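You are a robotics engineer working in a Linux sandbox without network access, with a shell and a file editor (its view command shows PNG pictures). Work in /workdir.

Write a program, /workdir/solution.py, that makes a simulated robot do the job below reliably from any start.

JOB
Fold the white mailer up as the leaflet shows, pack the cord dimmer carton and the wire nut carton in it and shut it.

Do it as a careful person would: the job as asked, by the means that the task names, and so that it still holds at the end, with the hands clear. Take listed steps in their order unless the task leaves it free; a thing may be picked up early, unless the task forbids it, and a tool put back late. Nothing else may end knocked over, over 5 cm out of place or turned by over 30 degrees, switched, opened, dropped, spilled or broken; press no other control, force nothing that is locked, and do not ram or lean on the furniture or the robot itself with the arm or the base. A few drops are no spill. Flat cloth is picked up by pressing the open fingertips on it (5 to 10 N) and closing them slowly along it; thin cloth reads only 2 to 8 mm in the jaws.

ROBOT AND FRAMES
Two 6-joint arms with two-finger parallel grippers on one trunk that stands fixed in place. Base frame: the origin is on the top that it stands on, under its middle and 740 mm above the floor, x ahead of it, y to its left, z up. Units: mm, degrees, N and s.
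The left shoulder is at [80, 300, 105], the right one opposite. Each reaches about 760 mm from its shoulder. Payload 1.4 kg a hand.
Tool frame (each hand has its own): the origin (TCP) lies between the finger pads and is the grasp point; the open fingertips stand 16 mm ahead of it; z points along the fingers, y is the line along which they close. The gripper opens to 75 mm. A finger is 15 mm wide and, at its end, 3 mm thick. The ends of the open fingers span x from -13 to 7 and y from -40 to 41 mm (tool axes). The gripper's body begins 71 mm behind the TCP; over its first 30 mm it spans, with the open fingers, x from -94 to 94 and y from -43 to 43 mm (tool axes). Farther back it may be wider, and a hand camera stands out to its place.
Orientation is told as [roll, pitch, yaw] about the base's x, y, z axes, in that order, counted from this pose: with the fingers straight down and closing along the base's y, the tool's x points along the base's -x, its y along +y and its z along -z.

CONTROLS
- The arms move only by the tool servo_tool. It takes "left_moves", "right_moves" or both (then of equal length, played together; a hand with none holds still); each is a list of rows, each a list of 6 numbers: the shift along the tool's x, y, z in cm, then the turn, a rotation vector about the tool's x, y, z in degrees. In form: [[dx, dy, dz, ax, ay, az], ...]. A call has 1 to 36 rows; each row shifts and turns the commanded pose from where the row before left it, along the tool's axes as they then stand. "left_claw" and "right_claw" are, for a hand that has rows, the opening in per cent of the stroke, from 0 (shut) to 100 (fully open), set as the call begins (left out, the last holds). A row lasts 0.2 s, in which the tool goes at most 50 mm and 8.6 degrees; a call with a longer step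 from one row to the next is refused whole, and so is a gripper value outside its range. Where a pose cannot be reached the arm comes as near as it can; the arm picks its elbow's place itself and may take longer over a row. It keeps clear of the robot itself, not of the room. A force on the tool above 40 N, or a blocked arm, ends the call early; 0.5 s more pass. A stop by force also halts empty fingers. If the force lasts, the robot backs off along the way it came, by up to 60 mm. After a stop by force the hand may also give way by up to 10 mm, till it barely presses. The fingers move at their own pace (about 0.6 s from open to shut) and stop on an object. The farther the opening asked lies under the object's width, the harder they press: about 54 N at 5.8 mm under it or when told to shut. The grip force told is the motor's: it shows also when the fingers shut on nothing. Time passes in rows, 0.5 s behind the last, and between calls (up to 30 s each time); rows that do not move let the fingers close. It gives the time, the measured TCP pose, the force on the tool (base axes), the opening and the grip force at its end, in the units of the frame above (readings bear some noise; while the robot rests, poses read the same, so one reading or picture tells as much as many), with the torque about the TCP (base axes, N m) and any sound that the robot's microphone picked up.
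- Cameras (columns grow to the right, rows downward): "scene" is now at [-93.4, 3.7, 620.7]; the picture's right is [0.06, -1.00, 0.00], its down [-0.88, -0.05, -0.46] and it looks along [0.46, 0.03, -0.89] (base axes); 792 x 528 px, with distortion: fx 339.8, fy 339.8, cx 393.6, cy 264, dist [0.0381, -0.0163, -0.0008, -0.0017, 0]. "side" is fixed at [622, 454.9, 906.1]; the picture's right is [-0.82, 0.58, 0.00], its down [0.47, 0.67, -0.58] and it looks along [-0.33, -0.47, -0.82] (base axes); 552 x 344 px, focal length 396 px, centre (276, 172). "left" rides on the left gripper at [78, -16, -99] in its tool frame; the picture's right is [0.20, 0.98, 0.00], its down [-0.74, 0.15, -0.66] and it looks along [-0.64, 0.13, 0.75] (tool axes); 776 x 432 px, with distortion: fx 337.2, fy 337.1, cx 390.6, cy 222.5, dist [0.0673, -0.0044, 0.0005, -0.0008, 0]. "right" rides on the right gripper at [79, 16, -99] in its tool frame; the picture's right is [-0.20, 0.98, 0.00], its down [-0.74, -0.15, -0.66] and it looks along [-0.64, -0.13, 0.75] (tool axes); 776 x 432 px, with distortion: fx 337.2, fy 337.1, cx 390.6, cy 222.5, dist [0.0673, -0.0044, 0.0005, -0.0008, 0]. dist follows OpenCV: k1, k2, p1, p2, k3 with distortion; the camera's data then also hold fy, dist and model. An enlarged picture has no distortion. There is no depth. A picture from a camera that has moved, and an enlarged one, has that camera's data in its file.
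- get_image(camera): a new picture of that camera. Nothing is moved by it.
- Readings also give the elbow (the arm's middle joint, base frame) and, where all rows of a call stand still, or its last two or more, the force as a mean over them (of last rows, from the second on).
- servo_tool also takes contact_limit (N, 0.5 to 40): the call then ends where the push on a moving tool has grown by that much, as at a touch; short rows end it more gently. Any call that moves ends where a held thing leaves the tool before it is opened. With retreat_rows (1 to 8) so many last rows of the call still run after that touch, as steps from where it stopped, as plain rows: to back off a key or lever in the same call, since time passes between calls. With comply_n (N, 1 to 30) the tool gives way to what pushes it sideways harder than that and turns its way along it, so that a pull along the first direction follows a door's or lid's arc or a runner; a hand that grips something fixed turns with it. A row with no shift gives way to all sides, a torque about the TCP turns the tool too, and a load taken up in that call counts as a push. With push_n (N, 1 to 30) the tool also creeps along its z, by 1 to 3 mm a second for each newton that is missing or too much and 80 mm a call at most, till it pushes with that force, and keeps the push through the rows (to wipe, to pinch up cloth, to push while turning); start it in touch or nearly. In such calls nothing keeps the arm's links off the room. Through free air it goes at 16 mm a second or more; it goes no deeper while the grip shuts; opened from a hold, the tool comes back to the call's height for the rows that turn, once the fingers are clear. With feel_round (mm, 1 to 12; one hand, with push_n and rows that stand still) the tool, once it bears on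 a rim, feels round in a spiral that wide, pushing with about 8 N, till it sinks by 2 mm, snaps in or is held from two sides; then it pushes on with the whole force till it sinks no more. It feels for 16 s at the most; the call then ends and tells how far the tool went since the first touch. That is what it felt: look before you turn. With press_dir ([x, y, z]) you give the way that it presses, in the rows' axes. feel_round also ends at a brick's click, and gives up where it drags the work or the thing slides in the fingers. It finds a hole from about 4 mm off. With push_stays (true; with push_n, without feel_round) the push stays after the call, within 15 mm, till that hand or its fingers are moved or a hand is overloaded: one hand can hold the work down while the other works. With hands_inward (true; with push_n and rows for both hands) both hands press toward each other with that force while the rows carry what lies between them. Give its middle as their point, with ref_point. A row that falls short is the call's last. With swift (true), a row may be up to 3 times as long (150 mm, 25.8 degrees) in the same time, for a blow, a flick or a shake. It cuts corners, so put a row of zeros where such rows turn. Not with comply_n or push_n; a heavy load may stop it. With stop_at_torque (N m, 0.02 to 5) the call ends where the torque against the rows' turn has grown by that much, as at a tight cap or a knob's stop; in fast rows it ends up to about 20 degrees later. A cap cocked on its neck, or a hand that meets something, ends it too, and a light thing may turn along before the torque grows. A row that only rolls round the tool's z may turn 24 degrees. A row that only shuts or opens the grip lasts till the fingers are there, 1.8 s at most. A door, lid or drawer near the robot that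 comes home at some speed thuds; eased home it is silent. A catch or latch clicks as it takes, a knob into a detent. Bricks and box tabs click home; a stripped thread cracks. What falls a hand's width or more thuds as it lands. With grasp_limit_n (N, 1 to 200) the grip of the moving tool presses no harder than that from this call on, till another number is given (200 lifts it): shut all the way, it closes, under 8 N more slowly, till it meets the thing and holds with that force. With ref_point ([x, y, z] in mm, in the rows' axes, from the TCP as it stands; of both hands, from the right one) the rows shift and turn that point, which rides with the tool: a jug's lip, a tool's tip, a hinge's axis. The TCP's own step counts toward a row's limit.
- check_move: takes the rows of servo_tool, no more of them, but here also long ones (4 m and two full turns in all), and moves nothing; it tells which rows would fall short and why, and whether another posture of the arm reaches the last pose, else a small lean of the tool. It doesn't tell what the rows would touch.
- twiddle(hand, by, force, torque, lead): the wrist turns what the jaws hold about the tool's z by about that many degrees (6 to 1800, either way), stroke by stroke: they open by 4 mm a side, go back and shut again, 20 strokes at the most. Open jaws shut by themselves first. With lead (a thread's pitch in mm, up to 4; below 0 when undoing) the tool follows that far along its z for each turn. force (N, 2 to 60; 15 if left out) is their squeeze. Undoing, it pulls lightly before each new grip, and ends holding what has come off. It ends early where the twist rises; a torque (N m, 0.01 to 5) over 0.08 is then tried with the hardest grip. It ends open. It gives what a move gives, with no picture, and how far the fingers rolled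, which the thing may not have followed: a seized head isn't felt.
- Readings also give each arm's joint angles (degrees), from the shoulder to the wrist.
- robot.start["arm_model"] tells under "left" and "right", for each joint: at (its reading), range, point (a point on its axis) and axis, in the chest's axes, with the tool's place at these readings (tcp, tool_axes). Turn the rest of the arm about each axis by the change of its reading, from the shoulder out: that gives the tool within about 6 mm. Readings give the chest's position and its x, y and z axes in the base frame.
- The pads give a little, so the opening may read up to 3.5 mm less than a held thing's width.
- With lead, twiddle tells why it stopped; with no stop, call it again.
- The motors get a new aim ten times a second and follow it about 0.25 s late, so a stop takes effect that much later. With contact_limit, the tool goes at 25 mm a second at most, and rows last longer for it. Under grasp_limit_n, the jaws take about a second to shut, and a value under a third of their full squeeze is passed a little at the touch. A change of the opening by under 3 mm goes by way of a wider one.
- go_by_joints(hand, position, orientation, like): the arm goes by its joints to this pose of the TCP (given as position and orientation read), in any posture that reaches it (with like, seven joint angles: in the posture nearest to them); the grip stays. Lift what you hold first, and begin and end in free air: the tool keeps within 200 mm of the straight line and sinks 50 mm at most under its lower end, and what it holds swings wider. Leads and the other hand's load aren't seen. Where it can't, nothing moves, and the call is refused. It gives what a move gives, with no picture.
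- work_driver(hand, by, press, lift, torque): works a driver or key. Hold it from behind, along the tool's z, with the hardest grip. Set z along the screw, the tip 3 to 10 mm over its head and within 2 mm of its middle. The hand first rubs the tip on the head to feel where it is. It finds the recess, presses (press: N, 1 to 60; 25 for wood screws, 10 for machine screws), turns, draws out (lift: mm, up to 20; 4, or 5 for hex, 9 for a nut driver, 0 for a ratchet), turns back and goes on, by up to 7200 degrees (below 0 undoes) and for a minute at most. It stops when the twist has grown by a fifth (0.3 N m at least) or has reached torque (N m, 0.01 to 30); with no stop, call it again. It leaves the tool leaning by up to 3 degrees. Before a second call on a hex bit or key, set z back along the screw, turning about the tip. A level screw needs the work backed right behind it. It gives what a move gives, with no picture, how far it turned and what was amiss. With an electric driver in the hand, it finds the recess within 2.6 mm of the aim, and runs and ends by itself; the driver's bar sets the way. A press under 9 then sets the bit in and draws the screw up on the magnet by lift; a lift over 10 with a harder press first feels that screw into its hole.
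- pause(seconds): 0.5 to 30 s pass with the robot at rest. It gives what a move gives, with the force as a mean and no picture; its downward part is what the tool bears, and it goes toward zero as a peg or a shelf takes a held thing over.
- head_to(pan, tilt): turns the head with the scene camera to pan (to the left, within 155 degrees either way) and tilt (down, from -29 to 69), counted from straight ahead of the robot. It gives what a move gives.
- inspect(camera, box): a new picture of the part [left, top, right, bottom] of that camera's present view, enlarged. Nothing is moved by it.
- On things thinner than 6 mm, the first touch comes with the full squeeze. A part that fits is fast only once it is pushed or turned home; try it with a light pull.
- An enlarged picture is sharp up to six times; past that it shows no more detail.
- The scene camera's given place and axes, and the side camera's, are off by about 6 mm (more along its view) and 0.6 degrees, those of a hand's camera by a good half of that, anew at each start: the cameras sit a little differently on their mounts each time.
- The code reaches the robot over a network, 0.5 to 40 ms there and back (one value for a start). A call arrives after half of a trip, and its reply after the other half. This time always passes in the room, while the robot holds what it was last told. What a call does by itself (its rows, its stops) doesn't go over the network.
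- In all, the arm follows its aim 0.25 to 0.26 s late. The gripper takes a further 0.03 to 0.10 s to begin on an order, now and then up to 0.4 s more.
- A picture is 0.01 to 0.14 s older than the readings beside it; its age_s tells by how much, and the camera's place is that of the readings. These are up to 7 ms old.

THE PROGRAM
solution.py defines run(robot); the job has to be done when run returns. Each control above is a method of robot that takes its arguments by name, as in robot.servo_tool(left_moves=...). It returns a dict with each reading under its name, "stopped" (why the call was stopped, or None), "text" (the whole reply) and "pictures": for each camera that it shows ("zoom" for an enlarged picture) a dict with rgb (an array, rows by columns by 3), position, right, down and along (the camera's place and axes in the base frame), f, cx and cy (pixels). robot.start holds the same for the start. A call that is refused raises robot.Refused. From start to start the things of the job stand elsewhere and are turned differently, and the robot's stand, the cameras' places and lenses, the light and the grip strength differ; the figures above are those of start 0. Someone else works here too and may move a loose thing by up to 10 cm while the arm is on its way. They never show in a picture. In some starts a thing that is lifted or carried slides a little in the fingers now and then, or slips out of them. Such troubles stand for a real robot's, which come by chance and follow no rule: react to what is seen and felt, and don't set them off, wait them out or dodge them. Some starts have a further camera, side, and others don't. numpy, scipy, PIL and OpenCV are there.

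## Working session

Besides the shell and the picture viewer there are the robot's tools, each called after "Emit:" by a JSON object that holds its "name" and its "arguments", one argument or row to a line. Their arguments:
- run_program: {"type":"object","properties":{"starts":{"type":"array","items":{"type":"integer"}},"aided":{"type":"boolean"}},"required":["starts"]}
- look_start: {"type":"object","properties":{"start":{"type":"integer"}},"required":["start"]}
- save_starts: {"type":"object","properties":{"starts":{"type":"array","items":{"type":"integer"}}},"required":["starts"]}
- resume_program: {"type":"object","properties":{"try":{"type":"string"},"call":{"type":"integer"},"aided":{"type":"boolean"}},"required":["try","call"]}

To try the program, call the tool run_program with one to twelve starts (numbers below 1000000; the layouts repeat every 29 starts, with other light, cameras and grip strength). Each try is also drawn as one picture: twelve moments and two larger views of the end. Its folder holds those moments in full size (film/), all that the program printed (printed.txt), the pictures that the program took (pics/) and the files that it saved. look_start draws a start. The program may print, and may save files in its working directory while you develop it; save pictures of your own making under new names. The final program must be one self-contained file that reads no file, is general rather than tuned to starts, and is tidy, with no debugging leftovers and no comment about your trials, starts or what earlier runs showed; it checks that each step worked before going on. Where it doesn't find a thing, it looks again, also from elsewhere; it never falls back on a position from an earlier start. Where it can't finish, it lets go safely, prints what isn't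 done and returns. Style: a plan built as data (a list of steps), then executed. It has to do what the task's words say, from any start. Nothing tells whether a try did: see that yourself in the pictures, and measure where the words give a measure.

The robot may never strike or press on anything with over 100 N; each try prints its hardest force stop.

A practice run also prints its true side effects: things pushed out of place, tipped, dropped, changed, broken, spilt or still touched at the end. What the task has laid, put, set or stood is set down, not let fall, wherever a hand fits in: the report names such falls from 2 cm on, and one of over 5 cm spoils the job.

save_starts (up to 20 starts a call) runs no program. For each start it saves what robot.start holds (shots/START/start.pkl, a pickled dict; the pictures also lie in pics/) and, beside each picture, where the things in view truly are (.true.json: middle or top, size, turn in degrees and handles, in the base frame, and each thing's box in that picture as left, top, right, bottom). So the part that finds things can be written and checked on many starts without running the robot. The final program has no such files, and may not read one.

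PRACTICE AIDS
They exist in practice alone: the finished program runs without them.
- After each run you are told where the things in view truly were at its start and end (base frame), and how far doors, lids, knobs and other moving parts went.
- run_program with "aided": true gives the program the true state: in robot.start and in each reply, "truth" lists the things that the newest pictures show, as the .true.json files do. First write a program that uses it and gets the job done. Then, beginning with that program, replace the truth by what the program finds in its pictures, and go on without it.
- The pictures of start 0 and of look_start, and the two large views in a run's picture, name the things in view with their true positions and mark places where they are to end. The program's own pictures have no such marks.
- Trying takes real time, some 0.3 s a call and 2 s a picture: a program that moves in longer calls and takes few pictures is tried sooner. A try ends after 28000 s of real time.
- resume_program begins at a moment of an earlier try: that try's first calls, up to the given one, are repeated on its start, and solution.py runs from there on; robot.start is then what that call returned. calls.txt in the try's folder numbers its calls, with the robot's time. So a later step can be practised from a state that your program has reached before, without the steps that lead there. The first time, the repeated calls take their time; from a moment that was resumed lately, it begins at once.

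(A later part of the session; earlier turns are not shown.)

```bash
cd /workdir && cat src/a_geom.py src/b_rig.py
```

```text
import itertools
import re
from collections import Counter, namedtuple
from contextlib import contextmanager
from functools import cached_property

import cv2
import numpy as np
from scipy.optimize import least_squares
from scipy.spatial import ConvexHull
from scipy.spatial.distance import cdist
from scipy.spatial.transform import Rotation


class Trouble(Exception):
    """A step did not go as it should."""


class Stuck(Exception):
    """The job cannot go on."""


# ---------------------------------------------------------------- poses

X, Y, Z = np.eye(3)


def unit(v):
    v = np.asarray(v, float)
    return v / np.linalg.norm(v)


def pose(p=(0, 0, 0), R=np.eye(3)):
    T = np.eye(4)
    T[:3, :3], T[:3, 3] = R, p
    return T


def rot(axis, degrees):
    return cv2.Rodrigues(unit(axis) * np.radians(degrees))[0]


def turn(point, axis, degrees):
    """The turn about a line."""
    R = rot(axis, degrees)
    return pose(np.asarray(point, float) - R @ point, R)


def twist(x):
    return pose(x[:3], cv2.Rodrigues(np.radians(x[3:6]))[0])


def untwist(T):
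    return np.r_[T[:3, 3], np.degrees(cv2.Rodrigues(T[:3, :3])[0][:, 0])]


def flat(x, y, yaw):
    return pose((x, y, 0), rot(Z, yaw))


def yaw_of(T):
    return np.degrees(np.arctan2(T[1, 0], T[0, 0]))


def inv(T):
    return pose(-T[:3, :3].T @ T[:3, 3], T[:3, :3].T)


def apply(T, points):
    return np.asarray(points, float) @ T[:3, :3].T + T[:3, 3]


def gap(A, B):
    """Millimetres and degrees between two poses."""
    d = untwist(inv(A) @ B)
    return np.linalg.norm(d[:3]), np.linalg.norm(d[3:])


def line(A, B, mm=30, deg=7):
    """Poses from A (left out) to B, at most mm and deg apart."""
    d, a = gap(A, B)
    n = max(1, int(np.ceil(max(d / mm, a / deg))))
    step = untwist(inv(A) @ B)
    return [A @ twist(step * (i + 1) / n) for i in range(n)]


def raised(T, dz):
    return pose((0, 0, dz)) @ T


def block(x, y, z):
    return np.array(list(itertools.product(x, y, z)), float)


def distance(points, a, b):
    """How near the points come to the stretch from a to b."""
    points, way = points - a, np.subtract(b, a)
    return np.linalg.norm(points - np.outer(np.clip(points @ way / (way @ way), 0, 1), way), axis=1).min()


# ---------------------------------------------------------------- arm kinematics

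SIDE = {'left': 1, 'right': -1}
OTHER = {'left': 'right', 'right': 'left'}
LOW = np.array([-148, -88, 2, -88, 2, -118.])
HIGH = np.array([173, 118, 175, 88, 178, 118.])
STIFFNESS = np.array([300, 400, 300, 14, 14, 8.5]) * 1000
SAG = np.array([0, 1.3, 0, 7, 5, 0]) / 1000
MAST = (0, 0, 0), (-160, 0, 540)
UPPER, FORE, FORE_BEND, WRIST, HAND_Z, HAND_X = 264.0, 252.25, 13.76, 74.0, 166.3, 44.0


def joints_for(hand, T):
    """The joint angles for a tool pose; the elbow's is below its range if the pose is too far."""
    s, R = SIDE[hand], T[:3, :3]
    wrist = T[:3, 3] - HAND_Z * R[:, 2] - HAND_X * R[:, 0] - [60, 300 * s, 105]
    swing = np.arctan2(wrist[1], wrist[0])
    out = np.array([np.cos(swing), np.sin(swing), 0])
    across = np.array([-out[1], out[0], 0])
    pitch = (np.arctan2(R[:, 2] @ out, R[2, 2]) + np.pi / 4) % (2 * np.pi) - np.pi / 4
    r, z = wrist @ out - 20 - WRIST * np.sin(pitch), wrist[2] - WRIST * np.cos(pitch)
    c = (r * r + z * z - UPPER ** 2 - FORE ** 2) / (2 * UPPER * FORE)
    bend = np.arccos(np.clip(c, -1, 1))
    shoulder = np.arctan2(r, z) - np.arctan2(FORE * np.sin(bend), UPPER + FORE * np.cos(bend))
    elbow = bend + np.radians(FORE_BEND)
    back = np.sin(pitch) * Z - np.cos(pitch) * out
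    roll = np.arctan2(R[:, 1] @ back, -R[:, 0] @ back)
    tilt = np.pi / 2 + s * np.arcsin(np.clip(R[:, 2] @ across, -1, 1))
    q = np.degrees([-s * swing, shoulder, elbow, pitch - shoulder - elbow, tilt, -s * roll])
    if abs(c) > 1:
        q[2] = -100
    return q


def links(hand, q):
    """The frames from the arm's foot to its tool."""
    s = SIDE[hand]
    frames = [pose((60, 300 * s, 105), rot(Z, -s * q[0]))]
    for p, axis, angle in (((20, 0, 0), Y, q[1]), ((0, 0, UPPER), Y, q[2] - FORE_BEND),
                           ((0, 0, FORE), Y, q[3] + FORE_BEND), ((0, 0, WRIST), X, -s * (q[4] - 90)),
                           ((0, 0, 0), Z, -s * q[5]), ((HAND_X, 0, HAND_Z), Z, 0)):
        frames.append(frames[-1] @ pose(p, rot(axis, angle)))
    return frames


def sag(q):
    """How far the hand's weight bends each joint beyond its reading."""
    upper, fore, pitch, tilt = np.radians([q[1], q[1] + q[2] - FORE_BEND, q[1:4].sum(), q[4] - 90])
    wrist = (WRIST + 76 * np.cos(tilt)) * np.sin(pitch)
    reach = UPPER * np.sin(upper) + FORE * np.sin(fore) + wrist
    return SAG * [0, reach, 0, wrist, 76 * np.sin(tilt) * np.cos(pitch), 0]


def read_pose(reply, hand):
    R = Rotation.from_euler('xyz', reply[hand + '_orientation'], degrees=True).as_matrix()
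    return pose(reply[hand + '_position'], R @ np.diag([-1., 1., -1.]))


def hand_parts(width):
    """The fingers, the gripper's body, the wrist and the camera as convex sets of points in the tool's frame."""
    outline = (7, 16, 2), (-4, 16, 2), (7, -60, 26), (-44, -59, 26), (-96, -58, 26)
    fingers = [np.array([(x, s * (width / 2 + y), z) for x, z, thick in outline for y in (0, thick)]) for s in (1, -1)]
    camera = np.array([(x, y, z) for x, z in ((0, -105), (62, -106), (86, -84), (107, -108), (81, -130)) for y in (-30, 30)])
    return fingers + [block((-96, -44, 7), (-45, 45), (-90, -62)), block((-75, -13), (-31, 31), (-195, -90)), camera]


HAND = np.vstack(hand_parts(75))


class Arm:
    """One arm, with what its readings are off by: in the joints, at the foot and at the camera."""

    def __init__(self, hand):
        self.hand = hand
        self.errors = np.zeros((3, 6))

    def joints(self, T):
        q = joints_for(self.hand, inv(twist(self.errors[1])) @ T) - self.errors[0]
        return q - sag(q - sag(q))

    def at(self, q):
        return twist(self.errors[1]) @ links(self.hand, q + sag(q) + self.errors[0])[-1]

    def margin(self, T):
        q = self.joints(T)
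        return min((q - LOW).min(), (HIGH - q).min())

    def within(self, T):
        """T, or if it lies just beyond the joints' ranges, the nearest pose that does not."""
        if self.margin(T) > 0.5:
            return T
        near = self.at(least_squares(lambda q: untwist(inv(T) @ self.at(q)) * [3, 3, 3, 1, 1, 1],
                                     np.clip(self.joints(T), LOW + 1, HIGH - 1), bounds=(LOW + 0.5, HIGH - 0.5)).x)
        if np.greater(gap(T, near), (3, 8)).any():
            raise Trouble('a pose is out of the %s arm\'s reach' % self.hand)
        return near

    def room(self, T):
        """The least of the joints' margin and the hand's distance from its own arm and from the mast."""
        q, points = self.joints(T), apply(T, HAND)
        frames = links(self.hand, q)
        foot, shoulder, elbow = (F[:3, 3] for F in frames[:3])
        motor = apply(frames[3], [(-75, 0, 74)])
        return min((q - LOW).min(), (HIGH - q).min(), distance(points, foot * [1, 1, 0], foot + 20 * Z) - 66,
                   distance(points, shoulder, elbow) - 45, distance(points, *MAST) - 50, distance(motor, *MAST) - 85)

    def between(self, A, B):
        """Poses from A (left out) to B, joint by joint."""
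        a, b = self.joints(A), self.joints(B)
        for n in itertools.count(max(1, int(abs(b - a).max() / 12))):
            path = [self.at(a + (b - a) * k / n) for k in range(n + 1)]
            if all(np.less(gap(P, Q), (42, 8)).all() for P, Q in zip(path, path[1:])):
                return path[1:]

    def along(self, A, B, bulge=0):
        """Poses from A (left out) to B that keep the hand's height and its lean, on a curve round the arm's foot."""
        path, (a, b) = self.between(A, B), (apply(T, TIP)[2] for T in (A, B))
        shares, foot = np.linspace(0, 1, len(path) + 1)[1:], (60, 300 * SIDE[self.hand], 0)
        return [pose(unit((T[:3, 3] - foot) * [1, 1, 0]) * bulge * np.sin(np.pi * share))
                @ raised(T, a + (b - a) * share - apply(T, TIP)[2]) for share, T in zip(shares, path)]

    def clearance(self, path):
        """How well the hand keeps clear of the table and the robot on this path; below zero it does not."""
        low = [apply(T, HAND)[:, 2].min() for T in path]
        return min(min(low) - min(low[0] - 6, low[-1] - 6, 30), min(map(self.room, path)) + 10)

    def true(self, reading):
        return self.at(joints_for(self.hand, reading))

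    def reading(self, T):
        return links(self.hand, self.joints(T))[-1]

    def loaded(self, T, force, at=(1, 0, 16)):
        """Where to aim so that the soft joints rest at T while the tool's point `at` exerts this force."""
        q, point = self.joints(T), apply(T, at)
        slope = np.array([apply(self.at(q + 0.01 * e), at) - point for e in np.eye(6)]) / np.radians(0.01)
        return self.at(q + np.degrees(slope @ force / STIFFNESS))


# ---------------------------------------------------------------- driving the arms

TIP = (1, 0, 16)


class Rig:
    """The robot, commanded in true poses."""

    def __init__(self, robot):
        self.robot, self.reply = robot, robot.start
        self.arm = {h: Arm(h) for h in SIDE}
        self.aim = {h: read_pose(self.reply, h) for h in SIDE}
        self.clicks = 0

    def now(self, hand):
        return self.arm[hand].true(read_pose(self.reply, hand))

    def goal(self, hand):
        return self.arm[hand].true(self.aim[hand])

    def width(self, hand):
        return self.reply[hand + '_width']

    def play(self, paths, widths=None, carrying=False, **options):
        """Runs one list of poses for each hand. Unless something is being carried, the move goes on
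        where card leaves the fingers, and once after a stop by force."""
        rows, stops = {}, 0
        for hand, path in paths.items():
            aims = [self.aim[hand]] + [self.arm[hand].reading(self.arm[hand].within(T)) for T in path]
            rows[hand] = [T for A, B in zip(aims, aims[1:]) for T in line(A, B, 49, 8.55)]
        while any(rows.values()):
            count, call = min(36, max(len(r) for r in rows.values())), dict(options)
            for hand, aims in rows.items():
                rows[hand] = aims = aims + (aims[-1:] or [self.aim[hand]]) * (count - len(aims))
                steps = [untwist(inv(A) @ B) for A, B in zip([self.aim[hand]] + aims, aims[:count])]
                call[hand + '_moves'] = (np.array(steps) * [.1, .1, .1, 1, 1, 1]).tolist()
                if widths and hand in widths:
                    call[hand + '_claw'] = float(np.clip(widths[hand] / 0.75, 0, 100))
            self.reply = self.robot.servo_tool(**call)
            options.pop('grasp_limit_n', None)
            stop, short = self.reply['stopped'], 'out of reach' in self.reply['text']
            if stop:
                rows = {hand: rows.get(hand, [self.aim[hand]] * count) for hand in SIDE}
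            for hand, aims in rows.items():
                self.aim[hand] = read_pose(self.reply, hand) if stop or short else aims[count - 1]
            self.clicks += 'click' in self.reply['text']
            if short:
                raise Trouble('an arm fell short of its pose')
            if not stop:
                rows = {hand: aims[count:] for hand, aims in rows.items()}
                continue
            stops += 1
            if carrying or stops > (3 if 'left the tool' in stop else 1):
                raise Trouble(stop)
            row = re.search(r'row (\d+)', stop)
            k = min(int(row[1]), count) - 1 if row else count - 1
            rows = {hand: line(self.aim[hand], aims[k], 10) + aims[k + 1:] for hand, aims in rows.items()}

    def go(self, hand, *poses, width=None, mm=30, deg=7, **options):
        """Moves one hand straight through the poses."""
        path = [self.goal(hand)]
        for T in poses:
            path += line(path[-1], T, mm, deg)
        self.play({hand: path[1:]}, None if width is None else {hand: width}, **options)

    def grip(self, hand, width, force=200, rows=3):
        self.play({hand: [self.goal(hand)] * rows}, {hand: width}, grasp_limit_n=force)

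    def go_both(self, targets, widths=None, mm=30, deg=7):
        """Moves the hands straight to their poses, at the same time."""
        self.play({h: line(self.goal(h), T, mm, deg) for h, T in targets.items()}, widths)

    def travel(self, targets, widths=None):
        """Moves the hands through free air, joint by joint."""
        self.play({h: self.arm[h].between(self.goal(h), T) for h, T in targets.items()}, widths)

    def anchor(self, hand):
        """Tells the arm its aim outright, so that no error of the steps before stays in it."""
        T = self.aim[hand]
        angles = Rotation.from_matrix(T[:3, :3] @ np.diag([-1., 1., -1.])).as_euler('xyz', degrees=True)
        self.reply = self.robot.go_by_joints(hand=hand, position=T[:3, 3].tolist(), orientation=angles.tolist(),
                                             like=np.ravel(self.reply[hand + '_joint angles']).tolist())

    def steer(self, paths, axes=(1, 1, 1), rows=4, rounds=3, most=30):
        """Follows the paths against a load: along `axes`, what the tips trail by is added to the aim."""
        lead = {h: np.zeros(3) for h in paths}
        count = max(len(p) for p in paths.values())
        for first in range(0, count + rounds * rows, rows):
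            parts = {h: p[first:first + rows] or p[-1:] for h, p in paths.items()}
            self.play({h: [pose(lead[h]) @ T for T in part] for h, part in parts.items()})
            trail = {h: (apply(part[-1], TIP) - apply(self.now(h), TIP)) * axes for h, part in parts.items()}
            worst = max(np.linalg.norm(t) for t in trail.values())
            if first + rows >= count and worst < 1.2:
                break
            for hand in paths:
                lead[hand] += trail[hand]
                lead[hand] *= min(1, most / (np.linalg.norm(lead[hand]) + 1e-9))
        return worst

    def wait(self, seconds):
        self.reply = self.robot.pause(seconds=seconds)


def tool(point, side, lean=(0, 0), at=TIP):
    """The tool pose that has its point `at` on `point`, its x toward `side`, and leans toward x and y."""
    z = -unit([np.tan(np.radians(lean[0])), np.tan(np.radians(lean[1])), 1])
    x = unit(np.asarray(side, float) - z * (z @ side))
    R = np.column_stack([x, np.cross(z, x), z])
    return pose(np.asarray(point, float) - R @ at, R)


def toward(azimuth):
    return np.array([np.cos(np.radians(azimuth)), np.sin(np.radians(azimuth)), 0])


def leaning(azimuth, tilt, spin):
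    """The axes of a tool that stands with its x toward `spin` and is then leant toward `azimuth`."""
    return rot(toward(azimuth + 90), tilt) @ np.column_stack([toward(spin), toward(spin - 90), -Z])


def placed(point, R, at=TIP):
    return pose(np.asarray(point, float) - R @ at, R)


def pointing(point, back, side):
    """The tool with its tip on `point`, its wrist toward `back` and its x toward `side`."""
    z = -unit(back)
    x = unit(np.asarray(side, float) - z * (z @ side))
    return placed(point, np.column_stack([x, np.cross(z, x), z]))


def poking(point, normal, R):
    """The shut tool with its tip against a face at `point`."""
    tip = np.array([(x, y, 16) for x in (-4, 7) for y in (-2, 2)]) @ R.T
    middle = tip.mean(0)
    return pose(point - middle + normal * ((middle - tip) @ normal).max(), R)


def backed(T, mm):
    return T @ pose((0, 0, -mm))


def sided(hand, T):
    """A pose of the left hand, or its mirror image for the right one."""
    mirror = np.diag([1., SIDE[hand], 1, 1])
    return mirror @ T @ mirror


def level(T):
    return flat(T[0, 3], T[1, 3], yaw_of(T))


def parked(hand, swung=0):
    """A pose in which the arm leaves the work in view; it can be swung outward about its foot."""
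    return sided(hand, turn((60, 300, 0), Z, swung) @ placed((270, 300, 150), leaning(180, 30, 120)))
```

```bash
cd /workdir && cat src/c_card.py src/d_see.py src/e_cal.py
```

```text
# ---------------------------------------------------------------- the mailer
# Its frame lies under the middle of its floor, x toward the front wall. Outlines are those of the flat blank.
# Left and right are as seen from before the front wall.

def both_halves(half):
    return half + [(x, -y) for x, y in reversed(half)]


def mailer_panels():
    """For each panel: its parent, a point on its crease, the crease's axis and its outline."""
    panels = {
        'floor': (None, None, None, both_halves([(51.5, 88.3), (-51.5, 88.3)])),
        'front': ('floor', (51.5, 0), -Y, both_halves([(114.6, 85), (51.5, 85)])),
        'back': ('floor', (-51.5, 0), Y, both_halves([(-51.5, 85), (-114.5, 85)])),
        'lid': ('back', (-114.5, 0), Y, both_halves([(-114.5, 77), (-213.6, 77)])),
        'flap': ('lid', (-213.6, 0), Y, both_halves([(-213.6, 72.7), (-252, 72.7), (-266, 66.8), (-271.9, 53)]))}
    ear = [(112.8, 85), (111.3, 108.3), (97, 132.7), (54.5, 132.7), (54.5, 85)]
    for hand, s in SIDE.items():
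        for name, parent, y, outline in (
                ('front ear', 'front', 85, ear),
                ('back ear', 'back', 85, [(-x, y) for x, y in reversed(ear)]),
                ('outer', 'floor', 88.3, [(53.4, 88.3), (53.4, 151.3), (-53.4, 151.3), (-53.4, 88.3)]),
                ('top', hand + ' outer', 151.3, [(49.4, 151.3), (49.4, 158), (-49.4, 158), (-49.4, 151.3)]),
                ('inner', hand + ' top', 158, [(49.4, 158), (46.3, 219.65), (-46.3, 219.65), (-49.4, 158)]),
                ('wing', 'lid', 77, [(-116.7, 77), (-121.5, 94), (-131.1, 108), (-144.3, 120.6), (-160, 131.1),
                                     (-189.2, 131.1), (-208.5, 77)])):
            panels[hand + ' ' + name] = (parent, (0, -s * y), -s * X, [(a, -s * b) for a, b in outline])
    return panels


PANELS = mailer_panels()


def folded(angles):
    """For each panel, the pose that takes it from the flat blank to where these crease angles put it."""
    frames = {}
    for name, (parent, point, axis, _) in PANELS.items():
        frames[name] = frames[parent] if parent else np.eye(4)
        if angles.get(name):
            frames[name] = frames[name] @ turn((*point, 1.5), axis, angles[name])
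    return frames


def placed_panels(box, angles):
    return box @ np.array(list(folded(angles).values()))


def lineage(name):
    """A panel and those that it hangs on."""
    return [name] + lineage(PANELS[name][0]) if name else []


# ---------------------------------------------------------------- pictures

SLANTS = 12


class View:
    """A picture, its camera's pose, and which of its pixels are not covered by the robot."""

    def __init__(self, picture, reply, camera='scene'):
        self.lens, self.rgb = picture, picture['rgb'].astype('f4')
        axes = np.column_stack([picture['right'], picture['down'], picture['along']])
        self.pose = pose(picture['position'], Rotation.from_matrix(axes).as_matrix())
        self.sight = camera, self.pose, read_pose(reply, camera) if camera in SIDE else None
        self.free = np.ones(self.rgb.shape[:2], 'f4')
        cube = block(*[(-42, 42)] * 3)
        solids = [np.vstack([cube * [1, 1, .5] + 20 * Z, cube / 2 + np.multiply(MAST[1], .75)])]
        for hand in SIDE:
            frames = links(hand, joints_for(hand, read_pose(reply, hand)))
            solids += [apply(frames[-1], part) for part in hand_parts(reply[hand + '_width'])]
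            spine = [frames[0][:3, 3] * [1, 1, .3]] + [F[:3, 3] for F in frames[1:5]]
            solids += [np.vstack([a + cube, b + cube]) for a, b in zip(spine, spine[1:])]
        for solid in solids:
            if apply(inv(self.pose), solid)[:, 2].min() > 15:
                cv2.fillConvexPoly(self.free, cv2.convexHull(self.project(solid).astype('i4')), 0)
        self.free = cv2.erode(self.free, np.ones((7, 7)), borderValue=0)
        smooth = cv2.GaussianBlur(self.rgb, (0, 0), 0.8)
        (red, green, blue), self.tone = np.moveaxis(smooth, -1, 0), np.log(smooth + 50)
        self.blue, self.green, self.pale = blue / np.percentile(blue, 98), green, blue / (red + 12)
        self.rosy = red * (blue + 8) / (green + 8) ** 2

    def project(self, points, camera=None):
        d = apply(inv(self.pose if camera is None else camera), points)
        x, y = np.moveaxis(d[..., :2] / np.maximum(d[..., 2:], 5), -1, 0)
        k1, k2, p1, p2, k3 = self.lens.get('dist', np.zeros(5))
        r2 = np.minimum(x * x + y * y, 3.5)
        gain = 1 + k1 * r2 + k2 * r2 ** 2 + k3 * r2 ** 3
        u = x * gain + 2 * p1 * x * y + p2 * (r2 + 2 * x * x)
        v = y * gain + p1 * (r2 + 2 * y * y) + 2 * p2 * x * y
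        f = self.lens['f']
        return np.stack([f * u + self.lens['cx'], self.lens.get('fy', f) * v + self.lens['cy']], -1)

    @cached_property
    def edge_distances(self):
        """For each slant, how many pixels it is to the nearest edge of about that slant."""
        (du, dv), soft = ([cv2.Sobel(image, -1, *order, scale=125) for order in ((1, 0), (0, 1))]
                          for image in (self.tone, cv2.GaussianBlur(self.tone, (0, 0), 5)))
        sharp = np.maximum(np.hypot(du, dv) - np.hypot(*soft), 0)
        du, dv = (np.take_along_axis(d * sharp / (np.hypot(du, dv) + 1e-6), sharp.argmax(2)[..., None], 2)[..., 0]
                  for d in (du, dv))
        edges = (cv2.Canny(du.astype('i2'), dv.astype('i2'), 16, 30, L2gradient=True) > 0) & (self.free > 0)
        slant = np.arctan2(du, -dv)
        return np.array([cv2.distanceTransform(1 - (edges & (np.cos(2 * (slant - a)) > 0.8)).astype('u1'), cv2.DIST_L2, 5)
                         for a in np.arange(SLANTS) * np.pi / SLANTS])

    def wood(self):
        """The paleness and the brightness of the table top."""
        wooden = (abs(self.pale - 0.56) < 0.17) & (self.green > 80) & (self.free > 0)
        return (np.median(self.pale[wooden]), np.median(self.green[wooden])) if wooden.any() else (0.6, 150)

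    def card(self):
        """How much each pixel looks like white card, from 0 to 1."""
        pale, bright = self.wood()
        return np.clip((self.pale - pale - 0.05) / 0.1, 0, 1) * np.clip((self.green / bright - 0.55) / 0.2, 0, 1)

    def bare(self):
        """Which pixels show the bare table top."""
        return (abs(self.pale - self.wood()[0]) < 0.16) & (abs(self.rosy - 0.92) < 0.16) & (self.green > 45)

    def tinted(self, colour):
        """How much each pixel looks red or blue, from 0 to 1."""
        if colour == 'red':
            return np.clip((self.rosy - 1.1) / 0.2, 0, 1) * (self.pale < 0.85)
        return np.clip((self.pale / self.wood()[0] - 1.85) / 0.3, 0, 1)

    def from_above(self, image, centre, span, step):
        """The image laid on the level plane through `centre`, zero where the robot covers it. Rows run along y."""
        offsets = np.arange(-(span // step), span // step + 1) * step
        grid = np.stack([*np.meshgrid(offsets, offsets), np.zeros((len(offsets),) * 2)], -1) + centre
        return sample(image * self.free, self.project(grid))


def sample(image, uv):
    return cv2.remap(image.astype('f4'), uv[..., 0].astype('f4'), uv[..., 1].astype('f4'), cv2.INTER_LINEAR)


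def search(view, likeness, faces, guess, yaws, radius, step, height=0):
    """The level pose near `guess` at which these faces, each with its expected likeness, best match the picture."""
    eye, centre = view.pose[:3, 3], np.r_[guess[:2, 3], height]
    size = max(np.linalg.norm(points, axis=1).max() for points, _ in faces) * 1.5 + 8 * step
    half, reach = int(size // step), int(radius // step)
    alike, unlike = (view.from_above(image, centre, (half + reach) * step, step) for image in (likeness, 1 - likeness))
    best = (-np.inf, None)
    for yaw in yaws:
        stencil = np.zeros((2 * half + 1,) * 2, 'f4')
        for points, value in faces:
            P = apply(guess @ flat(0, 0, yaw), points)
            P = eye + (P - eye) * (eye[2] - height) / np.maximum(eye[2] - P[:, 2:], 20) - centre
            hull = cv2.convexHull(((P[:, :2] / step + half) * 16).astype('i4'))
            cv2.fillConvexPoly(stencil, hull, value, shift=4)
        ring = cv2.dilate(abs(stencil), cv2.getStructuringElement(cv2.MORPH_ELLIPSE, (15, 15))) * (stencil == 0)
        match = cv2.matchTemplate(alike, stencil - ring, cv2.TM_CCORR) - cv2.matchTemplate(unlike, stencil, cv2.TM_CCORR)
        _, score, _, at = cv2.minMaxLoc(match / abs(stencil).sum())
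        if score > best[0]:
            best = score, flat(*(np.subtract(at, reach) * step), 0) @ guess @ flat(0, 0, yaw)
    return best


def card_faces(angles):
    return [(apply(F, [(*p, 1.5) for p in PANELS[name][3]]), 1) for name, F in folded(angles).items()]


def carton_faces(length, width, height):
    """A carton is coloured all over, but for its lettering and a white stripe along its top."""
    ends = -length / 2, length / 2
    return [(block(ends, (-width / 2, width / 2), (0, height)), 1),
            (block(np.multiply(ends, 0.8), (-0.15 * width, 0.35 * width), [height]), 0.4),
            (block(ends, (-width / 2, -0.3 * width), [height]), 0)]


SLABS = [np.vstack([np.insert(ConvexHull(outline).equations, 2, 0, 1), (0, 0, 1, -3), (0, 0, -1, 0)])
         for *_, outline in PANELS.values()]


def panel_rims(spacing=4.5):
    """Points along the cut edges and the crease of each panel, on both faces:
    the panel's number, the point, the outward direction there, and whether it is on the crease."""
    rims = []
    for k, (parent, hinge, axis, outline) in enumerate(PANELS.values()):
        corners = np.array([(x, y, 0) for x, y in outline])
        for a, b in zip(corners, np.roll(corners, -1, 0)):
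            out, count = unit(np.cross(b - a, Z)), max(round(np.linalg.norm(b - a) / spacing), 1)
            out *= np.sign(out @ (a - corners.mean(0)))
            hinged = bool(parent) and abs(out @ axis) < 0.01 and abs(out @ (a - (*hinge, 0))) < 0.01
            for p in a + np.outer((np.arange(count) + 0.5) / count, b - a):
                joined = any((planes @ (*(p + out / 2 + Z), 1)).max() < 0 for planes in SLABS)
                notched = abs(p[:2]).min() < 12 and abs(p[:2]).max() > 110
                if hinged or not (joined or notched):
                    rims += [(k, p + z * Z, out, hinged) for z in (0, 3)]
    return [np.array(column) for column in zip(*rims)]


RIMS = panel_rims()


def each(frames, points):
    """Each point moved by its own frame."""
    return np.einsum('nij,nj->ni', frames[:, :3, :3], points) + frames[:, :3, 3]


def open_rims(eye, angles, faces=(0, 3)):
    """The edges that the folded card shows to an eye given in its frame: panel numbers, points, outward directions."""
    panel, points, out, hinged = (column[np.isin(RIMS[1][:, 2], faces)] for column in RIMS)
    frames = np.array(list(folded(angles).values()))
    fold = np.radians([angles.get(name, 0) for name in PANELS])[panel]
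    inner, half = points[:, 2:] > 0, fold[:, None] / 2
    ridge = out * np.sin(half) - Z * np.cos(half)
    on_crease = points * [1, 1, 0] + 1.5 * (Z + np.where(inner, -ridge / np.cos(half), ridge))
    points, hidden = np.where(hinged[:, None], on_crease, points), hinged & (fold < 0.95)
    places = each(frames[panel], points)
    for F, planes in zip(frames, SLABS):
        planes = planes @ inv(F) + (0, 0, 0, 0.5)
        near, far = planes[:, :3] @ places.T + planes[:, 3:], (planes[:, :3] @ eye + planes[:, 3])[:, None]
        t = near / (near - far + 1e-9)
        hidden |= np.where(far < near, t, 0).max(0) < np.where(far < near, 1, t).min(0)
    return panel[~hidden], points[~hidden], out[~hidden]


def edge_match(view, box, angles, blur, shifts=np.zeros((1, 3)), below=np.inf, every=1):
    """For each shift of the box, how well its edges (those below some height) lie on edges of the picture."""
    panel, points, out = open_rims(apply(inv(box), view.pose[:3, 3]), angles)
    frames = placed_panels(box, angles)[panel]
    points, ahead = each(frames, points), each(frames, points + np.cross(out, Z))
    points, ahead = (P[points[:, 2] < below][::every] for P in (points, ahead))
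    du, dv = (view.project(ahead) - view.project(points)).T
    slant = np.round(np.arctan2(dv, du) / np.pi * SLANTS).astype(int) % SLANTS
    u, v = np.moveaxis(np.clip(view.project(points + shifts[:, None]) + 0.5, 0, np.subtract(view.free.shape[::-1], 1)), -1, 0)
    u, v, scale = u.astype(int), v.astype(int), view.lens['f'] / gap(view.pose, box)[0]
    return ((np.exp(-(view.edge_distances[slant, v, u] / (blur * scale)) ** 2) - 0.4) * view.free[v, u]).sum(1)


def shift_onto_edges(view, box, angles, radius, step, yaws, **options):
    """The level pose near `box` at which the card's edges best match the picture's."""
    steps = np.arange(-(radius // step), radius // step + 1) * step
    shifts = block(steps, steps, [0])
    scores = np.array([edge_match(view, box @ flat(0, 0, yaw), angles, step, shifts, **options) for yaw in yaws])
    row, column = np.unravel_index(scores.argmax(), scores.shape)
    return pose(shifts[column]) @ box @ flat(0, 0, yaws[row])


def fold_onto_edges(view, box, angles, crease, low, high):
    """The angle of this crease at which the card's edges best match the picture's."""
    lever = max(abs(np.cross(apply(F, [(*p, 0) for p in PANELS[name][3]]) - apply(hinge, (*PANELS[crease][1], 0)),
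                             hinge[:3, :3] @ PANELS[crease][2])).max()
                for hinge in [folded(angles)[crease]] for name, F in folded(angles).items() if crease in lineage(name))
    for blur in (2.5, 1.2):
        step = np.degrees(blur / lever)
        options = np.arange(low, high + step / 2, step)
        best = options[np.argmax([edge_match(view, box, {**angles, crease: a}, blur)[0] for a in options])]
        low, high = best - 2 * step, best + 2 * step
    return best


def find_edges(view, uv, normals, reach, white):
    """Along each normal, where the picture changes most (if `white`, from card to darker or browner), and how sharply."""
    offsets = np.arange(-reach - 1.5, reach + 1.51, 0.5)
    places = uv[:, None] + normals[:, None] * offsets[:, None]
    blue, pale, tone, free = (sample(image, places) for image in (view.blue, view.pale, view.tone, view.free))
    if white:
        change = np.maximum(blue[:, :-4] - blue[:, 4:], 1.2 * (pale[:, :-4] - pale[:, 4:]))
    else:
        change = abs(tone[:, :-4] - tone[:, 4:]).max(2)
    change *= (free[:, :-4] > 0.99) & (free[:, 4:] > 0.99)
    a, b, c, offsets = change[:, :-2], change[:, 1:-1], change[:, 2:], offsets[3:-3]
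    merit = b * (b >= np.maximum(a, c))
    k = np.argmax((merit if white else merit ** 0.3) * np.exp(-0.5 * (offsets / (1.2 * reach)) ** 2), 1)
    a, b, c, merit = (values[np.arange(len(uv)), k] for values in (a, b, c, merit))
    found = offsets[k] + 0.5 * np.clip(0.5 * (a - c) / np.minimum(a - 2 * b + c, -1e-6), -1, 1)
    return uv + normals * found[:, None], merit


def trace(view, state, spread, reaches, white=False):
    """Fits the numbers x of state(x) = (camera, box, angles) to the card's edges in the picture.
    Gives them, their covariance, and for each edge point in view whether the picture has an edge there."""
    x, spread = np.zeros(len(spread)), np.asarray(spread, float)
    for reach in reaches:
        camera, box, angles = state(x)
        panel, points, out = open_rims(apply(inv(box), camera[:3, 3]), angles, (3,) if white else (0, 3))
        frames = placed_panels(box, angles)[panel]
        uv, along, outward = (view.project(each(frames, points + d), camera) for d in (0, np.cross(out, Z), out))
        normals = (along - uv) @ [[0, -1], [1, 0]]
        normals *= np.sign((normals * (outward - uv)).sum(1))[:, None] / (np.hypot(*normals.T)[:, None] + 1e-9)
        shown = sample(view.free, uv[None])[0] > 0.99
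        if shown.sum() < 20:
            return x, np.diag(spread ** 2), np.zeros(1, bool)
        panel, points, normals = panel[shown], points[shown], normals[shown]
        edges, sharpness = find_edges(view, uv[shown], normals, reach, white)

        def misfit(x):
            camera, box, angles = state(x)
            off = ((view.project(each(placed_panels(box, angles)[panel], points), camera) - edges) * normals).sum(1)
            return np.r_[off * (sharpness > 0.06), x / spread * reach / 4]

        fit = least_squares(misfit, x, loss='cauchy', f_scale=reach / 4, x_scale=spread, max_nfev=12)
        x = fit.x
    on_edge = (sharpness > 0.06) & (abs(fit.fun[:len(panel)]) < reach / 2)
    return x, np.linalg.inv(fit.jac.T @ fit.jac + np.diag(1 / spread ** 2)), on_edge


# ---------------------------------------------------------------- calibration on the flat blank

ERROR_SPREAD = np.repeat([2, 2, 5, .8, 3, .3] * 2 + [9, .6], 3)


class Calibration:
    """Finds what the arms' readings and the cameras' poses are off by, from pictures of the flat blank."""

    def __init__(self, arms):
        self.arms, self.scene = arms, np.zeros(6)
        self.sightings, self.blanks = [], []

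    def camera(self, name, told, reading):
        """The true pose of a camera, from the pose told for it and the reading of its hand."""
        if name in SIDE:
            return self.arms[name].true(reading) @ inv(reading) @ told @ twist(self.arms[name].errors[2])
        return pose(told[:3, 3]) @ twist(self.scene) @ pose(R=told[:3, :3])

    def add(self, view):
        """Keeps the camera's pose against the newest blank; tells whether the picture shows that well."""
        guess = flat(*self.blanks[-1])
        for blank in (guess, search(view, view.card(), card_faces({}), guess, range(-6, 7, 2), 40, 4)[1]):
            first = inv(blank) @ view.pose
            x, cov, on_edge = trace(view, lambda x: (first @ twist(x), np.eye(4), {}), [20] * 3 + [5] * 3,
                                    (28, 16, 8, 4, 2), white=True)
            if on_edge.sum() > 50 and on_edge.mean() > 0.75:
                noise = np.diag([.3] * 3 + [.07] * 3) ** 2 * (1 if view.sight[0] in SIDE else 0.1)
                weights = np.linalg.inv(np.linalg.cholesky(cov + noise))
                self.sightings.append((view.sight, len(self.blanks) - 1, first @ twist(x), weights))
                return True
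        return False

    def solve(self):
        """Fits all errors at once; tells how many pictures from each camera agree with them."""
        def misfit(x):
            self.arms['left'].errors, self.arms['right'].errors = x[:36].reshape(2, 3, 6)
            self.scene, self.blanks = x[36:42], list(x[42:].reshape(-1, 3))
            return np.ravel([weights @ untwist(inv(flat(*self.blanks[k]) @ seen) @ self.camera(*sight))
                             for sight, k, seen, weights in self.sightings])

        x = np.r_[np.zeros(42), np.ravel(self.blanks)]
        prior, first = 1 / np.r_[ERROR_SPREAD, np.full(len(x) - 42, 50)] ** 2, x.copy()
        for tolerance in (100, 30, 10, 5, 3, 3):
            off = misfit(x)
            slope = np.array([misfit(x + 1e-4 * e) - off for e in np.eye(len(x))]).T / 1e-4
            trust = np.repeat(1 / (1 + (off.reshape(-1, 6) ** 2).mean(1) / tolerance ** 2) ** 2, 6)
            x = x - np.linalg.solve(slope.T * trust @ slope + np.diag(prior), slope.T * trust @ off + prior * (x - first))
        agree = abs(misfit(x).reshape(-1, 6)).max(1) < 7
        return Counter(sight[0] for (sight, *_), good in zip(self.sightings, agree) if good)


def viewpoints(arm, blank, count, seed):
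    """A round of poses, as unlike each other as can be, from which the hand's camera sees the blank."""
    def safe(T, height=42, room=8):
        points = apply(T, HAND)
        return (points[:, 2].min() > height and points[:, 0].min() > 20 and points[:, 1].max() < 560 - 100 * (height > 40)
                and arm.room(T) > room and distance(points, *apply(other, [TIP, (-44, 0, -190)])) > 150)

    random, options = np.random.default_rng(seed), []
    home, other = parked(arm.hand, 45), parked(OTHER[arm.hand], 45)
    for _ in range(2500):
        azimuth, spin, tilt, x, y, height = random.uniform((0, 0, 0, -130, -90, 45), (360, 360, 58, 90, 90, 110))
        R = leaning(azimuth, tilt, spin)
        eye, along = R @ (78, 0, -115) + height * Z, R @ (-.64, 0, .75)
        T = placed(apply(blank, (x, y, height)) - (eye - along * eye[2] / along[2]), R)
        if along[2] < -0.5 and safe(T):
            options.append(T)
    joints = np.array([arm.joints(T) for T in [home] + options]) * [1, 1, 1, 1, 1, .4]
    tour, novelty = [home, home], np.linalg.norm(joints[1:] - joints[0], axis=1)
    while len(tour) < count + 2 and novelty.max(initial=0) > 0:
        k = novelty.argmax()
        T, novelty[k] = options[k], 0
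        legs = [arm.between(A, T) + arm.between(T, B) for A, B in zip(tour, tour[1:])]
        detours = [len(leg) - len(arm.between(A, B)) for leg, A, B in zip(legs, tour, tour[1:])]
        fits = (i for i in np.argsort(detours)[:2] if all(safe(P, 30, 0) for P in legs[i]))
        for i in itertools.islice(fits, 1):
            tour.insert(i + 1, T)
            novelty = np.minimum(novelty, np.linalg.norm(joints[1:] - joints[k + 1], axis=1))
    return tour[1:-1]
```

```bash
cd /workdir && cat src/f_job.py src/g_ready.py
```

```text
# ---------------------------------------------------------------- the robot at its work

Carton = namedtuple('Carton', 'colour size level')
CARTONS = {'cord dimmer carton': Carton('blue', (110, 50, 18), 3), 'wire nut carton': Carton('red', (75, 48, 18), 21)}
HALF_TURN = flat(0, 0, 180)
MAP_CENTRE, MAP_SPAN, MAP_STEP = np.array([150, 0, 0]), 750, 5


def map_cells(points):
    """The columns and rows of these points in the map of the table."""
    return np.round((np.asarray(points)[..., :2] - MAP_CENTRE[:2] + MAP_SPAN) / MAP_STEP).astype('i4')


class Job(Rig):
    """The robot, with what it knows of the mailer, the cartons and the free table top."""

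    def __init__(self, robot):
        super().__init__(robot)
        self.calibration = Calibration(self.arm)
        self.box, self.angles = flat(250, 50, 0), Counter()
        self.table = np.zeros((2 * MAP_SPAN // MAP_STEP + 1,) * 2, bool)
        self.wide, self.cartons = None, {}

    def on(self, hand, T):
        """A pose for the left hand at the turned box, or its mirror image for the right one, in the base frame."""
        return self.box @ HALF_TURN @ sided(hand, T)

    def reach(self, targets, widths=None, **options):
        """Moves the hands through free air, where need be by way of their parking poses."""
        paths = {}
        for hand, T in targets.items():
            arm = self.arm[hand]
            routes = [[self.goal(hand)] + [parked(hand, swung) for swung in by] + [T] for by in ((), (0,), (45,))]
            routes = [sum(map(arm.between, stops, stops[1:]), stops[:1]) for stops in routes]
            paths[hand] = max(routes, key=lambda route: min(arm.clearance(route), 0))[1:]
        self.play(paths, widths, **options)
        for hand in targets:
            if np.greater(gap(read_pose(self.reply, hand), self.aim[hand]), (4, 1.2)).any():
                self.anchor(hand)

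    def park(self, swung=0):
        self.reach({h: parked(h, swung) for h in SIDE if gap(self.goal(h), parked(h, swung))[0] > 15})

    def withdraw(self):
        """Lets go of whatever card is held and takes the hands away from the work."""
        for hand, arm in self.arm.items():
            T = self.now(hand)
            try:
                if T[2, 3] < 140:
                    self.go(hand, T, width=max(self.width(hand) + 8, 26), grasp_limit_n=200)
                    ways = [backed(T, 70), raised(backed(T, 35), 40), raised(T, 60), backed(T, 35)]
                    self.go(hand, next((way for way in ways if arm.room(way) > 1), T), mm=15)
            except Trouble:
                self.aim[hand] = arm.reading(parked(hand))
                self.anchor(hand)
        self.park()

    def view(self, camera='scene', points=None):
        """A new picture; one of the scene is enlarged on the points, if any are given."""
        if points is None:
            picture = self.robot.get_image(camera=camera)['pictures'][camera]
        else:
            uv, size = self.wide.project(points), np.array(self.wide.rgb.shape[1::-1])
            half = min((np.ptp(uv, axis=0) / size).max() + 0.05, 0.98) * size / 2
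            middle = np.clip((uv.min(0) + uv.max(0)) / 2, half, size - half)
            box = np.r_[middle - half, middle + half].astype(int).tolist()
            picture = self.robot.inspect(camera=camera, box=box)['pictures']['zoom']
        view = View(picture, self.reply, camera)
        view.pose = self.calibration.camera(*view.sight)
        if camera == 'scene' and points is None:
            self.wide = view
            self.map_table(view)
        return view

    def map_table(self, view):
        self.table |= view.from_above(view.bare(), MAP_CENTRE, MAP_SPAN, MAP_STEP) > 0.5

    def close_view(self):
        return self.view(points=np.vstack([apply(self.box, points) for points, _ in card_faces(self.angles)]))

    def measure(self, view, expected):
        """Fits the mailer's pose and creases to the picture; tells whether it is well seen."""
        def state(x):
            return view.pose, box @ flat(*x[:3]), Counter({**angles, **{c: angles[c] + d for c, d in zip(free, x[3:])}})

        angles, fits = Counter({**self.angles, **expected}), []
        box = shift_onto_edges(view, self.box, angles, 120, 6, range(-28, 29, 4), below=70, every=3)
        box = shift_onto_edges(view, box, angles, 8, 2, range(-3, 4), below=70)
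        for wall in ('back', 'front'):
            if angles[wall] and wall not in expected:
                angles[wall] = fold_onto_edges(view, box, angles, wall, angles[wall] - 10, angles[wall] + 10)
        change = {crease: angle - self.angles[crease] for crease, angle in expected.items()}
        for share in (1, 0.5, 0):
            fit = Counter({**angles, **{crease: self.angles[crease] + share * d for crease, d in change.items()}})
            for crease, d in change.items():
                span = 12 + abs(d) * min(share, 1 - share)
                fit[crease] = fold_onto_edges(view, box, fit, crease, fit[crease] - span, fit[crease] + span)
            fits.append(fit)
        angles = max(fits, key=lambda fit: edge_match(view, box, fit, 2)[0])
        free = [crease for crease in PANELS if crease in expected or angles[crease]]
        spread = [6 if crease in (*expected, 'front', 'back') else 0.6 for crease in free]
        x, _, on_edge = trace(view, state, [5, 5, 2] + spread, (3, 2.5, 2.5))
        seen = on_edge.sum() > 0.5 * len(on_edge) + 20
        self.box, self.angles = state(x)[1], state(x)[2] if seen else self.angles
        return seen

    def look(self, expected=()):
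        """Finds how the mailer lies and how far its creases are folded, given those that are expected to have changed."""
        expected, last = dict(expected), self.box
        for swung in (0, 0, 45, 45):
            before = self.box
            if self.measure(self.close_view(), expected) and gap(before, self.box)[0] < 30:
                return
            if gap(before, self.box)[0] < 30 or swung:
                self.park(45)
                self.box = shift_onto_edges(self.view(), last, {**self.angles, **expected}, 160, 8, range(0, 360, 6), every=4)
        self.box = last
        raise Trouble('the mailer is not seen')

    def confirm(self):
        """Makes sure, just before touching it, that the mailer still lies where it was seen."""
        view = self.close_view()
        found = shift_onto_edges(view, self.box, self.angles, 120, 6, range(-28, 29, 4), every=4)
        found = shift_onto_edges(view, found, self.angles, 8, 2, range(-3, 4))
        here, there = (edge_match(view, box, self.angles, 3)[0] for box in (self.box, found))
        if np.greater(gap(self.box, found), (6, 2.5)).any() and there > here + 25:
            raise Trouble('the mailer was moved')

    def spot(self, view, name, guess, radius):
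        """The pose of a carton near `guess`, if the picture shows it there."""
        colour, (length, width, height), _ = CARTONS[name]
        likeness, faces = view.tinted(colour), carton_faces(length, width, height)
        _, place = search(view, likeness, faces, guess, range(0, 360, 15), radius, 4, 12)
        fits = [search(view, likeness, faces, T, range(-12, 13, 2), 6, 1.5, 12)
                for T in (place, place @ flat(0, 0.2 * width, 180))]
        stripe = block(np.linspace(-0.4, 0.4, 9) * length, [-0.4 * width], [height])
        whiteness = [sample(view.rgb.min(2), view.project(apply(T, stripe))[None]).mean() for _, T in fits]
        return fits[np.argmax(whiteness)][1] if max(fits[0][0], fits[1][0]) > 0.1 else None

    def find_carton(self, name):
        """Where a carton was left; else looks for it from the head, with the arms here and there, then from the hands."""
        if name in self.cartons:
            return self.cartons.pop(name)
        for swung in (0, 45):
            self.park(swung)
            place = self.spot(self.view(), name, flat(*MAP_CENTRE[:2], 0), 720)
            if place is not None:
                return place
        for hand, swung in itertools.product(SIDE, (25, 50, 0, 75)):
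            T = sided(hand, turn((60, 300, 0), Z, swung) @ placed((280, 300, 150), leaning(180, 15, 240)))
            self.reach({hand: T}, {hand: 75})
            view = self.view(hand)
            self.map_table(view)
            place = self.spot(view, name, level(T), 300)
            if place is not None:
                return place
        raise Trouble('the %s is not seen' % name)


# ---------------------------------------------------------------- getting ready

WORK = flat(280, 0, 30)


def find_blank(job):
    for pan, tilt in ((0, 62), (35, 55), (-35, 55)):
        job.reply = job.robot.head_to(pan=pan, tilt=tilt)
        view = job.view()
        score, job.box = search(view, view.card(), card_faces({}), flat(250, 50, 0), range(0, 360, 6), 380, 6)
        if score > 0.4:
            break
    else:
        raise Trouble('the flat mailer is not seen')
    if gap(job.box, WORK)[0] > 340 or gap(job.box, WORK)[1] > 100:
        raise Stuck('the mailer does not lie where both hands can work on it')
    if pan:
        job.reply = job.robot.head_to(pan=0, tilt=62)
    for hand in SIDE:
        job.anchor(hand)
    job.park(45)
    job.view()


def calibrate(job, count):
    """Takes pictures of the blank until `count` from each hand agree, and fits the robot's errors to them."""
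    calibration = job.calibration
    job.park(45)
    calibration.blanks.append([*job.box[:2, 3], yaw_of(job.box)])
    if not calibration.add(job.close_view()):
        raise Trouble('the blank is not well seen')
    agree = calibration.solve()
    for hand in SIDE:
        kept, blank = len(calibration.sightings), flat(*calibration.blanks[-1])
        for T in viewpoints(job.arm[hand], blank, count + 2 - agree[hand], len(calibration.blanks)):
            job.travel({hand: T})
            calibration.add(job.view(hand))
        job.park(45)
        job.box = blank
        job.look()
        if np.greater(gap(job.box, blank), (4, 1.2)).any():
            del calibration.sightings[kept:]
            raise Trouble('the mailer was moved')
        agree = calibration.solve()
    job.wide.pose = calibration.camera(*job.wide.sight)
    if min(agree[hand] for hand in SIDE) < 0.6 * count or not agree['scene']:
        raise Trouble('too few pictures agree')


def grasp(arm, place, anyhow=False):
    """How to take a carton across its width, and the room there is on its way to the box.
    Where there is no room for a straight grip, `anyhow` allows one that is off its middle, askew or leaning."""
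    ways = itertools.product((0, -18, 18), (0, -30, 30), (0, -12, 12, -22, 22)) if anyhow else [(0, 0, 0)]
    options = []
    for (shift, skew, lean), s in itertools.product(ways, (1, -1)):
        T = place @ flat(shift, 0, skew) @ tool((0, 0, 5), s * X, (lean, 0))
        room = min(arm.room(T), arm.room(raised(T, 55)))
        if room > 0 and not (shift or skew):
            way = arm.along(raised(T, 25), sided(arm.hand, tool((290, 260, 30), Y)))
            room = min(room, 8 + min(map(arm.room, way)))
        options.append((min(room, 10) + room / 1000 - (abs(shift) + abs(skew) + abs(lean)) / 6, T, room))
    return max(options, key=lambda option: option[0])[1:]


def take(job, name, place, anyhow=False):
    """Grips a carton, after a look from close by. Gives the hand and its pose against the carton."""
    hand = 'left' if place[1, 3] > 0 else 'right'
    for _ in range(4):
        grip = inv(place) @ grasp(job.arm[hand], place, anyhow)[0]
        job.reach({hand: raised(place @ grip, 55)}, {hand: 75}, grasp_limit_n=200)
        seen = job.spot(job.view(hand), name, place, 130)
        if seen is None:
            raise Trouble('the %s is gone' % name)
        seen = min(seen, seen @ HALF_TURN, key=lambda T: gap(place, T)[1])
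        there, place = np.less(gap(place, seen), (20, 15)).all(), seen
        if there:
            job.go(hand, raised(place @ grip, 35), place @ grip, mm=20)
            job.grip(hand, 0, 22)
            if -5 < job.width(hand) - CARTONS[name].size[1] < (22 if anyhow else 5):
                return hand, grip
            break
    raise Trouble('the %s is not in the fingers' % name)


def needed_room(job):
    """For each cell of the table's map, how far it is from where the blank or a hand will pass."""
    free = np.ones(job.table.shape, 'u1')
    for K in [job.box] + line(job.box, WORK, 15, 4):
        for points, _ in card_faces({}):
            cv2.fillConvexPoly(free, map_cells(apply(K, points)), 0)
    cv2.circle(free, map_cells((300, 0)).tolist(), 228 // MAP_STEP, 0, -1)
    cv2.rectangle(free, *map_cells([(255, -355), (400, 355)]).tolist(), 0, -1)
    return cv2.distanceTransform(free, cv2.DIST_L2, 5) * MAP_STEP


def clear_away(job, name):
    """Moves a carton aside if it lies in the way of the folding, or where it cannot be taken upright."""
    def least(distances, place):
        return distances[tuple(np.clip(map_cells(apply(place, outline)), 0, len(distances) - 1).T[::-1])].min()

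    length, width, _ = CARTONS[name].size
    outline = block(np.linspace(-length, length, 5) / 2, np.linspace(-width, width, 3) / 2, [0])
    needed, place = needed_room(job), job.find_carton(name)
    arm = job.arm['left' if place[1, 3] > 0 else 'right']
    if least(needed, place) > 12 and grasp(arm, place)[1] > 6:
        job.cartons[name] = place
        return
    job.park(0)
    job.view()
    bare = job.table.astype('u1')
    cv2.circle(bare, map_cells(place[:3, 3]).tolist(), int(length / 2 + 25) // MAP_STEP, 1, -1)
    bare = cv2.distanceTransform(bare, cv2.DIST_L2, 5) * MAP_STEP
    spots = []
    for x, y, yaw in itertools.product(range(-30, 320, 15), range(120, 560, 15), range(0, 180, 30)):
        spot = flat(x, y * SIDE[arm.hand], yaw)
        merit = min(least(needed, spot), 35) + min(least(bare, spot), 35) - gap(place, spot)[0] / 20
        if least(needed, spot) > 15 and least(bare, spot) > 12:
            spots.append((merit, spot))
    hand, grip = take(job, name, place, True)
    goals = (spot @ K @ grip for _, spot in sorted(spots, key=lambda s: -s[0])[:400] if grasp(arm, spot)[1] > 12
             for K in (np.eye(4), HALF_TURN))
    lifted = raised(job.goal(hand), 16)
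    ways = (arm.along(lifted, raised(T, 16), bulge) for T in goals if arm.room(T) > 5 for bulge in (0, 55, 105))
    way = next((way for way in ways if min(map(arm.room, way)) > -5), None)
    if way is None:
        raise Trouble('there is no free place for the %s' % name)
    goal = raised(way[-1], -16)
    job.play({hand: [lifted] + way + line(way[-1], raised(goal, -1), 8)}, carrying=True)
    job.grip(hand, 75)
    job.go(hand, raised(goal, 55))
    job.cartons[name] = level(goal @ inv(grip))


def press_points(job, path):
    """For both hands, a pose on the blank that has room all along its path."""
    stages, options = path[::max(1, len(path) // 3)] + path[-1:], {}
    for hand, arm in job.arm.items():
        options[hand] = []
        for point, spin in itertools.product(((0, 118), (0, 180), (82, 108), (85, 55), (-85, 108), (-85, 55), (-170, 55)),
                                             range(0, 360, 30)):
            T = sided(hand, tool((*point, 3), toward(spin)))
            room = min(arm.room(P) for P in [K @ T for K in stages] + [raised(K @ T, 50) for K in (path[0], path[-1])])
            if room > 0 and (path[-1] @ T)[0, 3] < 345:
                options[hand].append((min(room, 25) - abs(spin - 180) / 40 - abs(point[0]) / 40, T))
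    pairs = [(a + b, {'left': A, 'right': B}) for (a, A), (b, B) in itertools.product(*options.values())
             if cdist(apply(A, HAND), apply(B, HAND)).min() > 100 and gap(A, B)[0] > 200]
    if not pairs:
        raise Trouble('the hands cannot both reach the blank')
    return max(pairs, key=lambda pair: pair[0])[1]


def draw_blank(job):
    """Draws the blank under both hands' fingertips to where it is folded."""
    for _ in range(3):
        job.look()
        if np.less(gap(job.box, WORK), (14, 5)).all():
            return
        path = [job.box] + line(job.box, WORK, 12, 3)
        holds = press_points(job, path)
        job.reach({h: raised(job.box @ T, 50) for h, T in holds.items()}, {h: 30 for h in SIDE})
        job.confirm()
        job.go_both({h: raised(job.box @ T, 8) for h, T in holds.items()})
        job.go_both({h: raised(job.box @ T, -3.5) for h, T in holds.items()}, mm=6)
        job.steer({h: [raised(K @ T, -3.5) for K in path[1:]] for h, T in holds.items()}, (1, 1, 0))
        job.go_both({h: raised(WORK @ T, -3.5) for h, T in holds.items()})
        job.go_both({h: raised(WORK @ T, 50) for h, T in holds.items()})
        job.box = WORK
        job.park(45)
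    raise Trouble('the blank does not follow the fingers')
```

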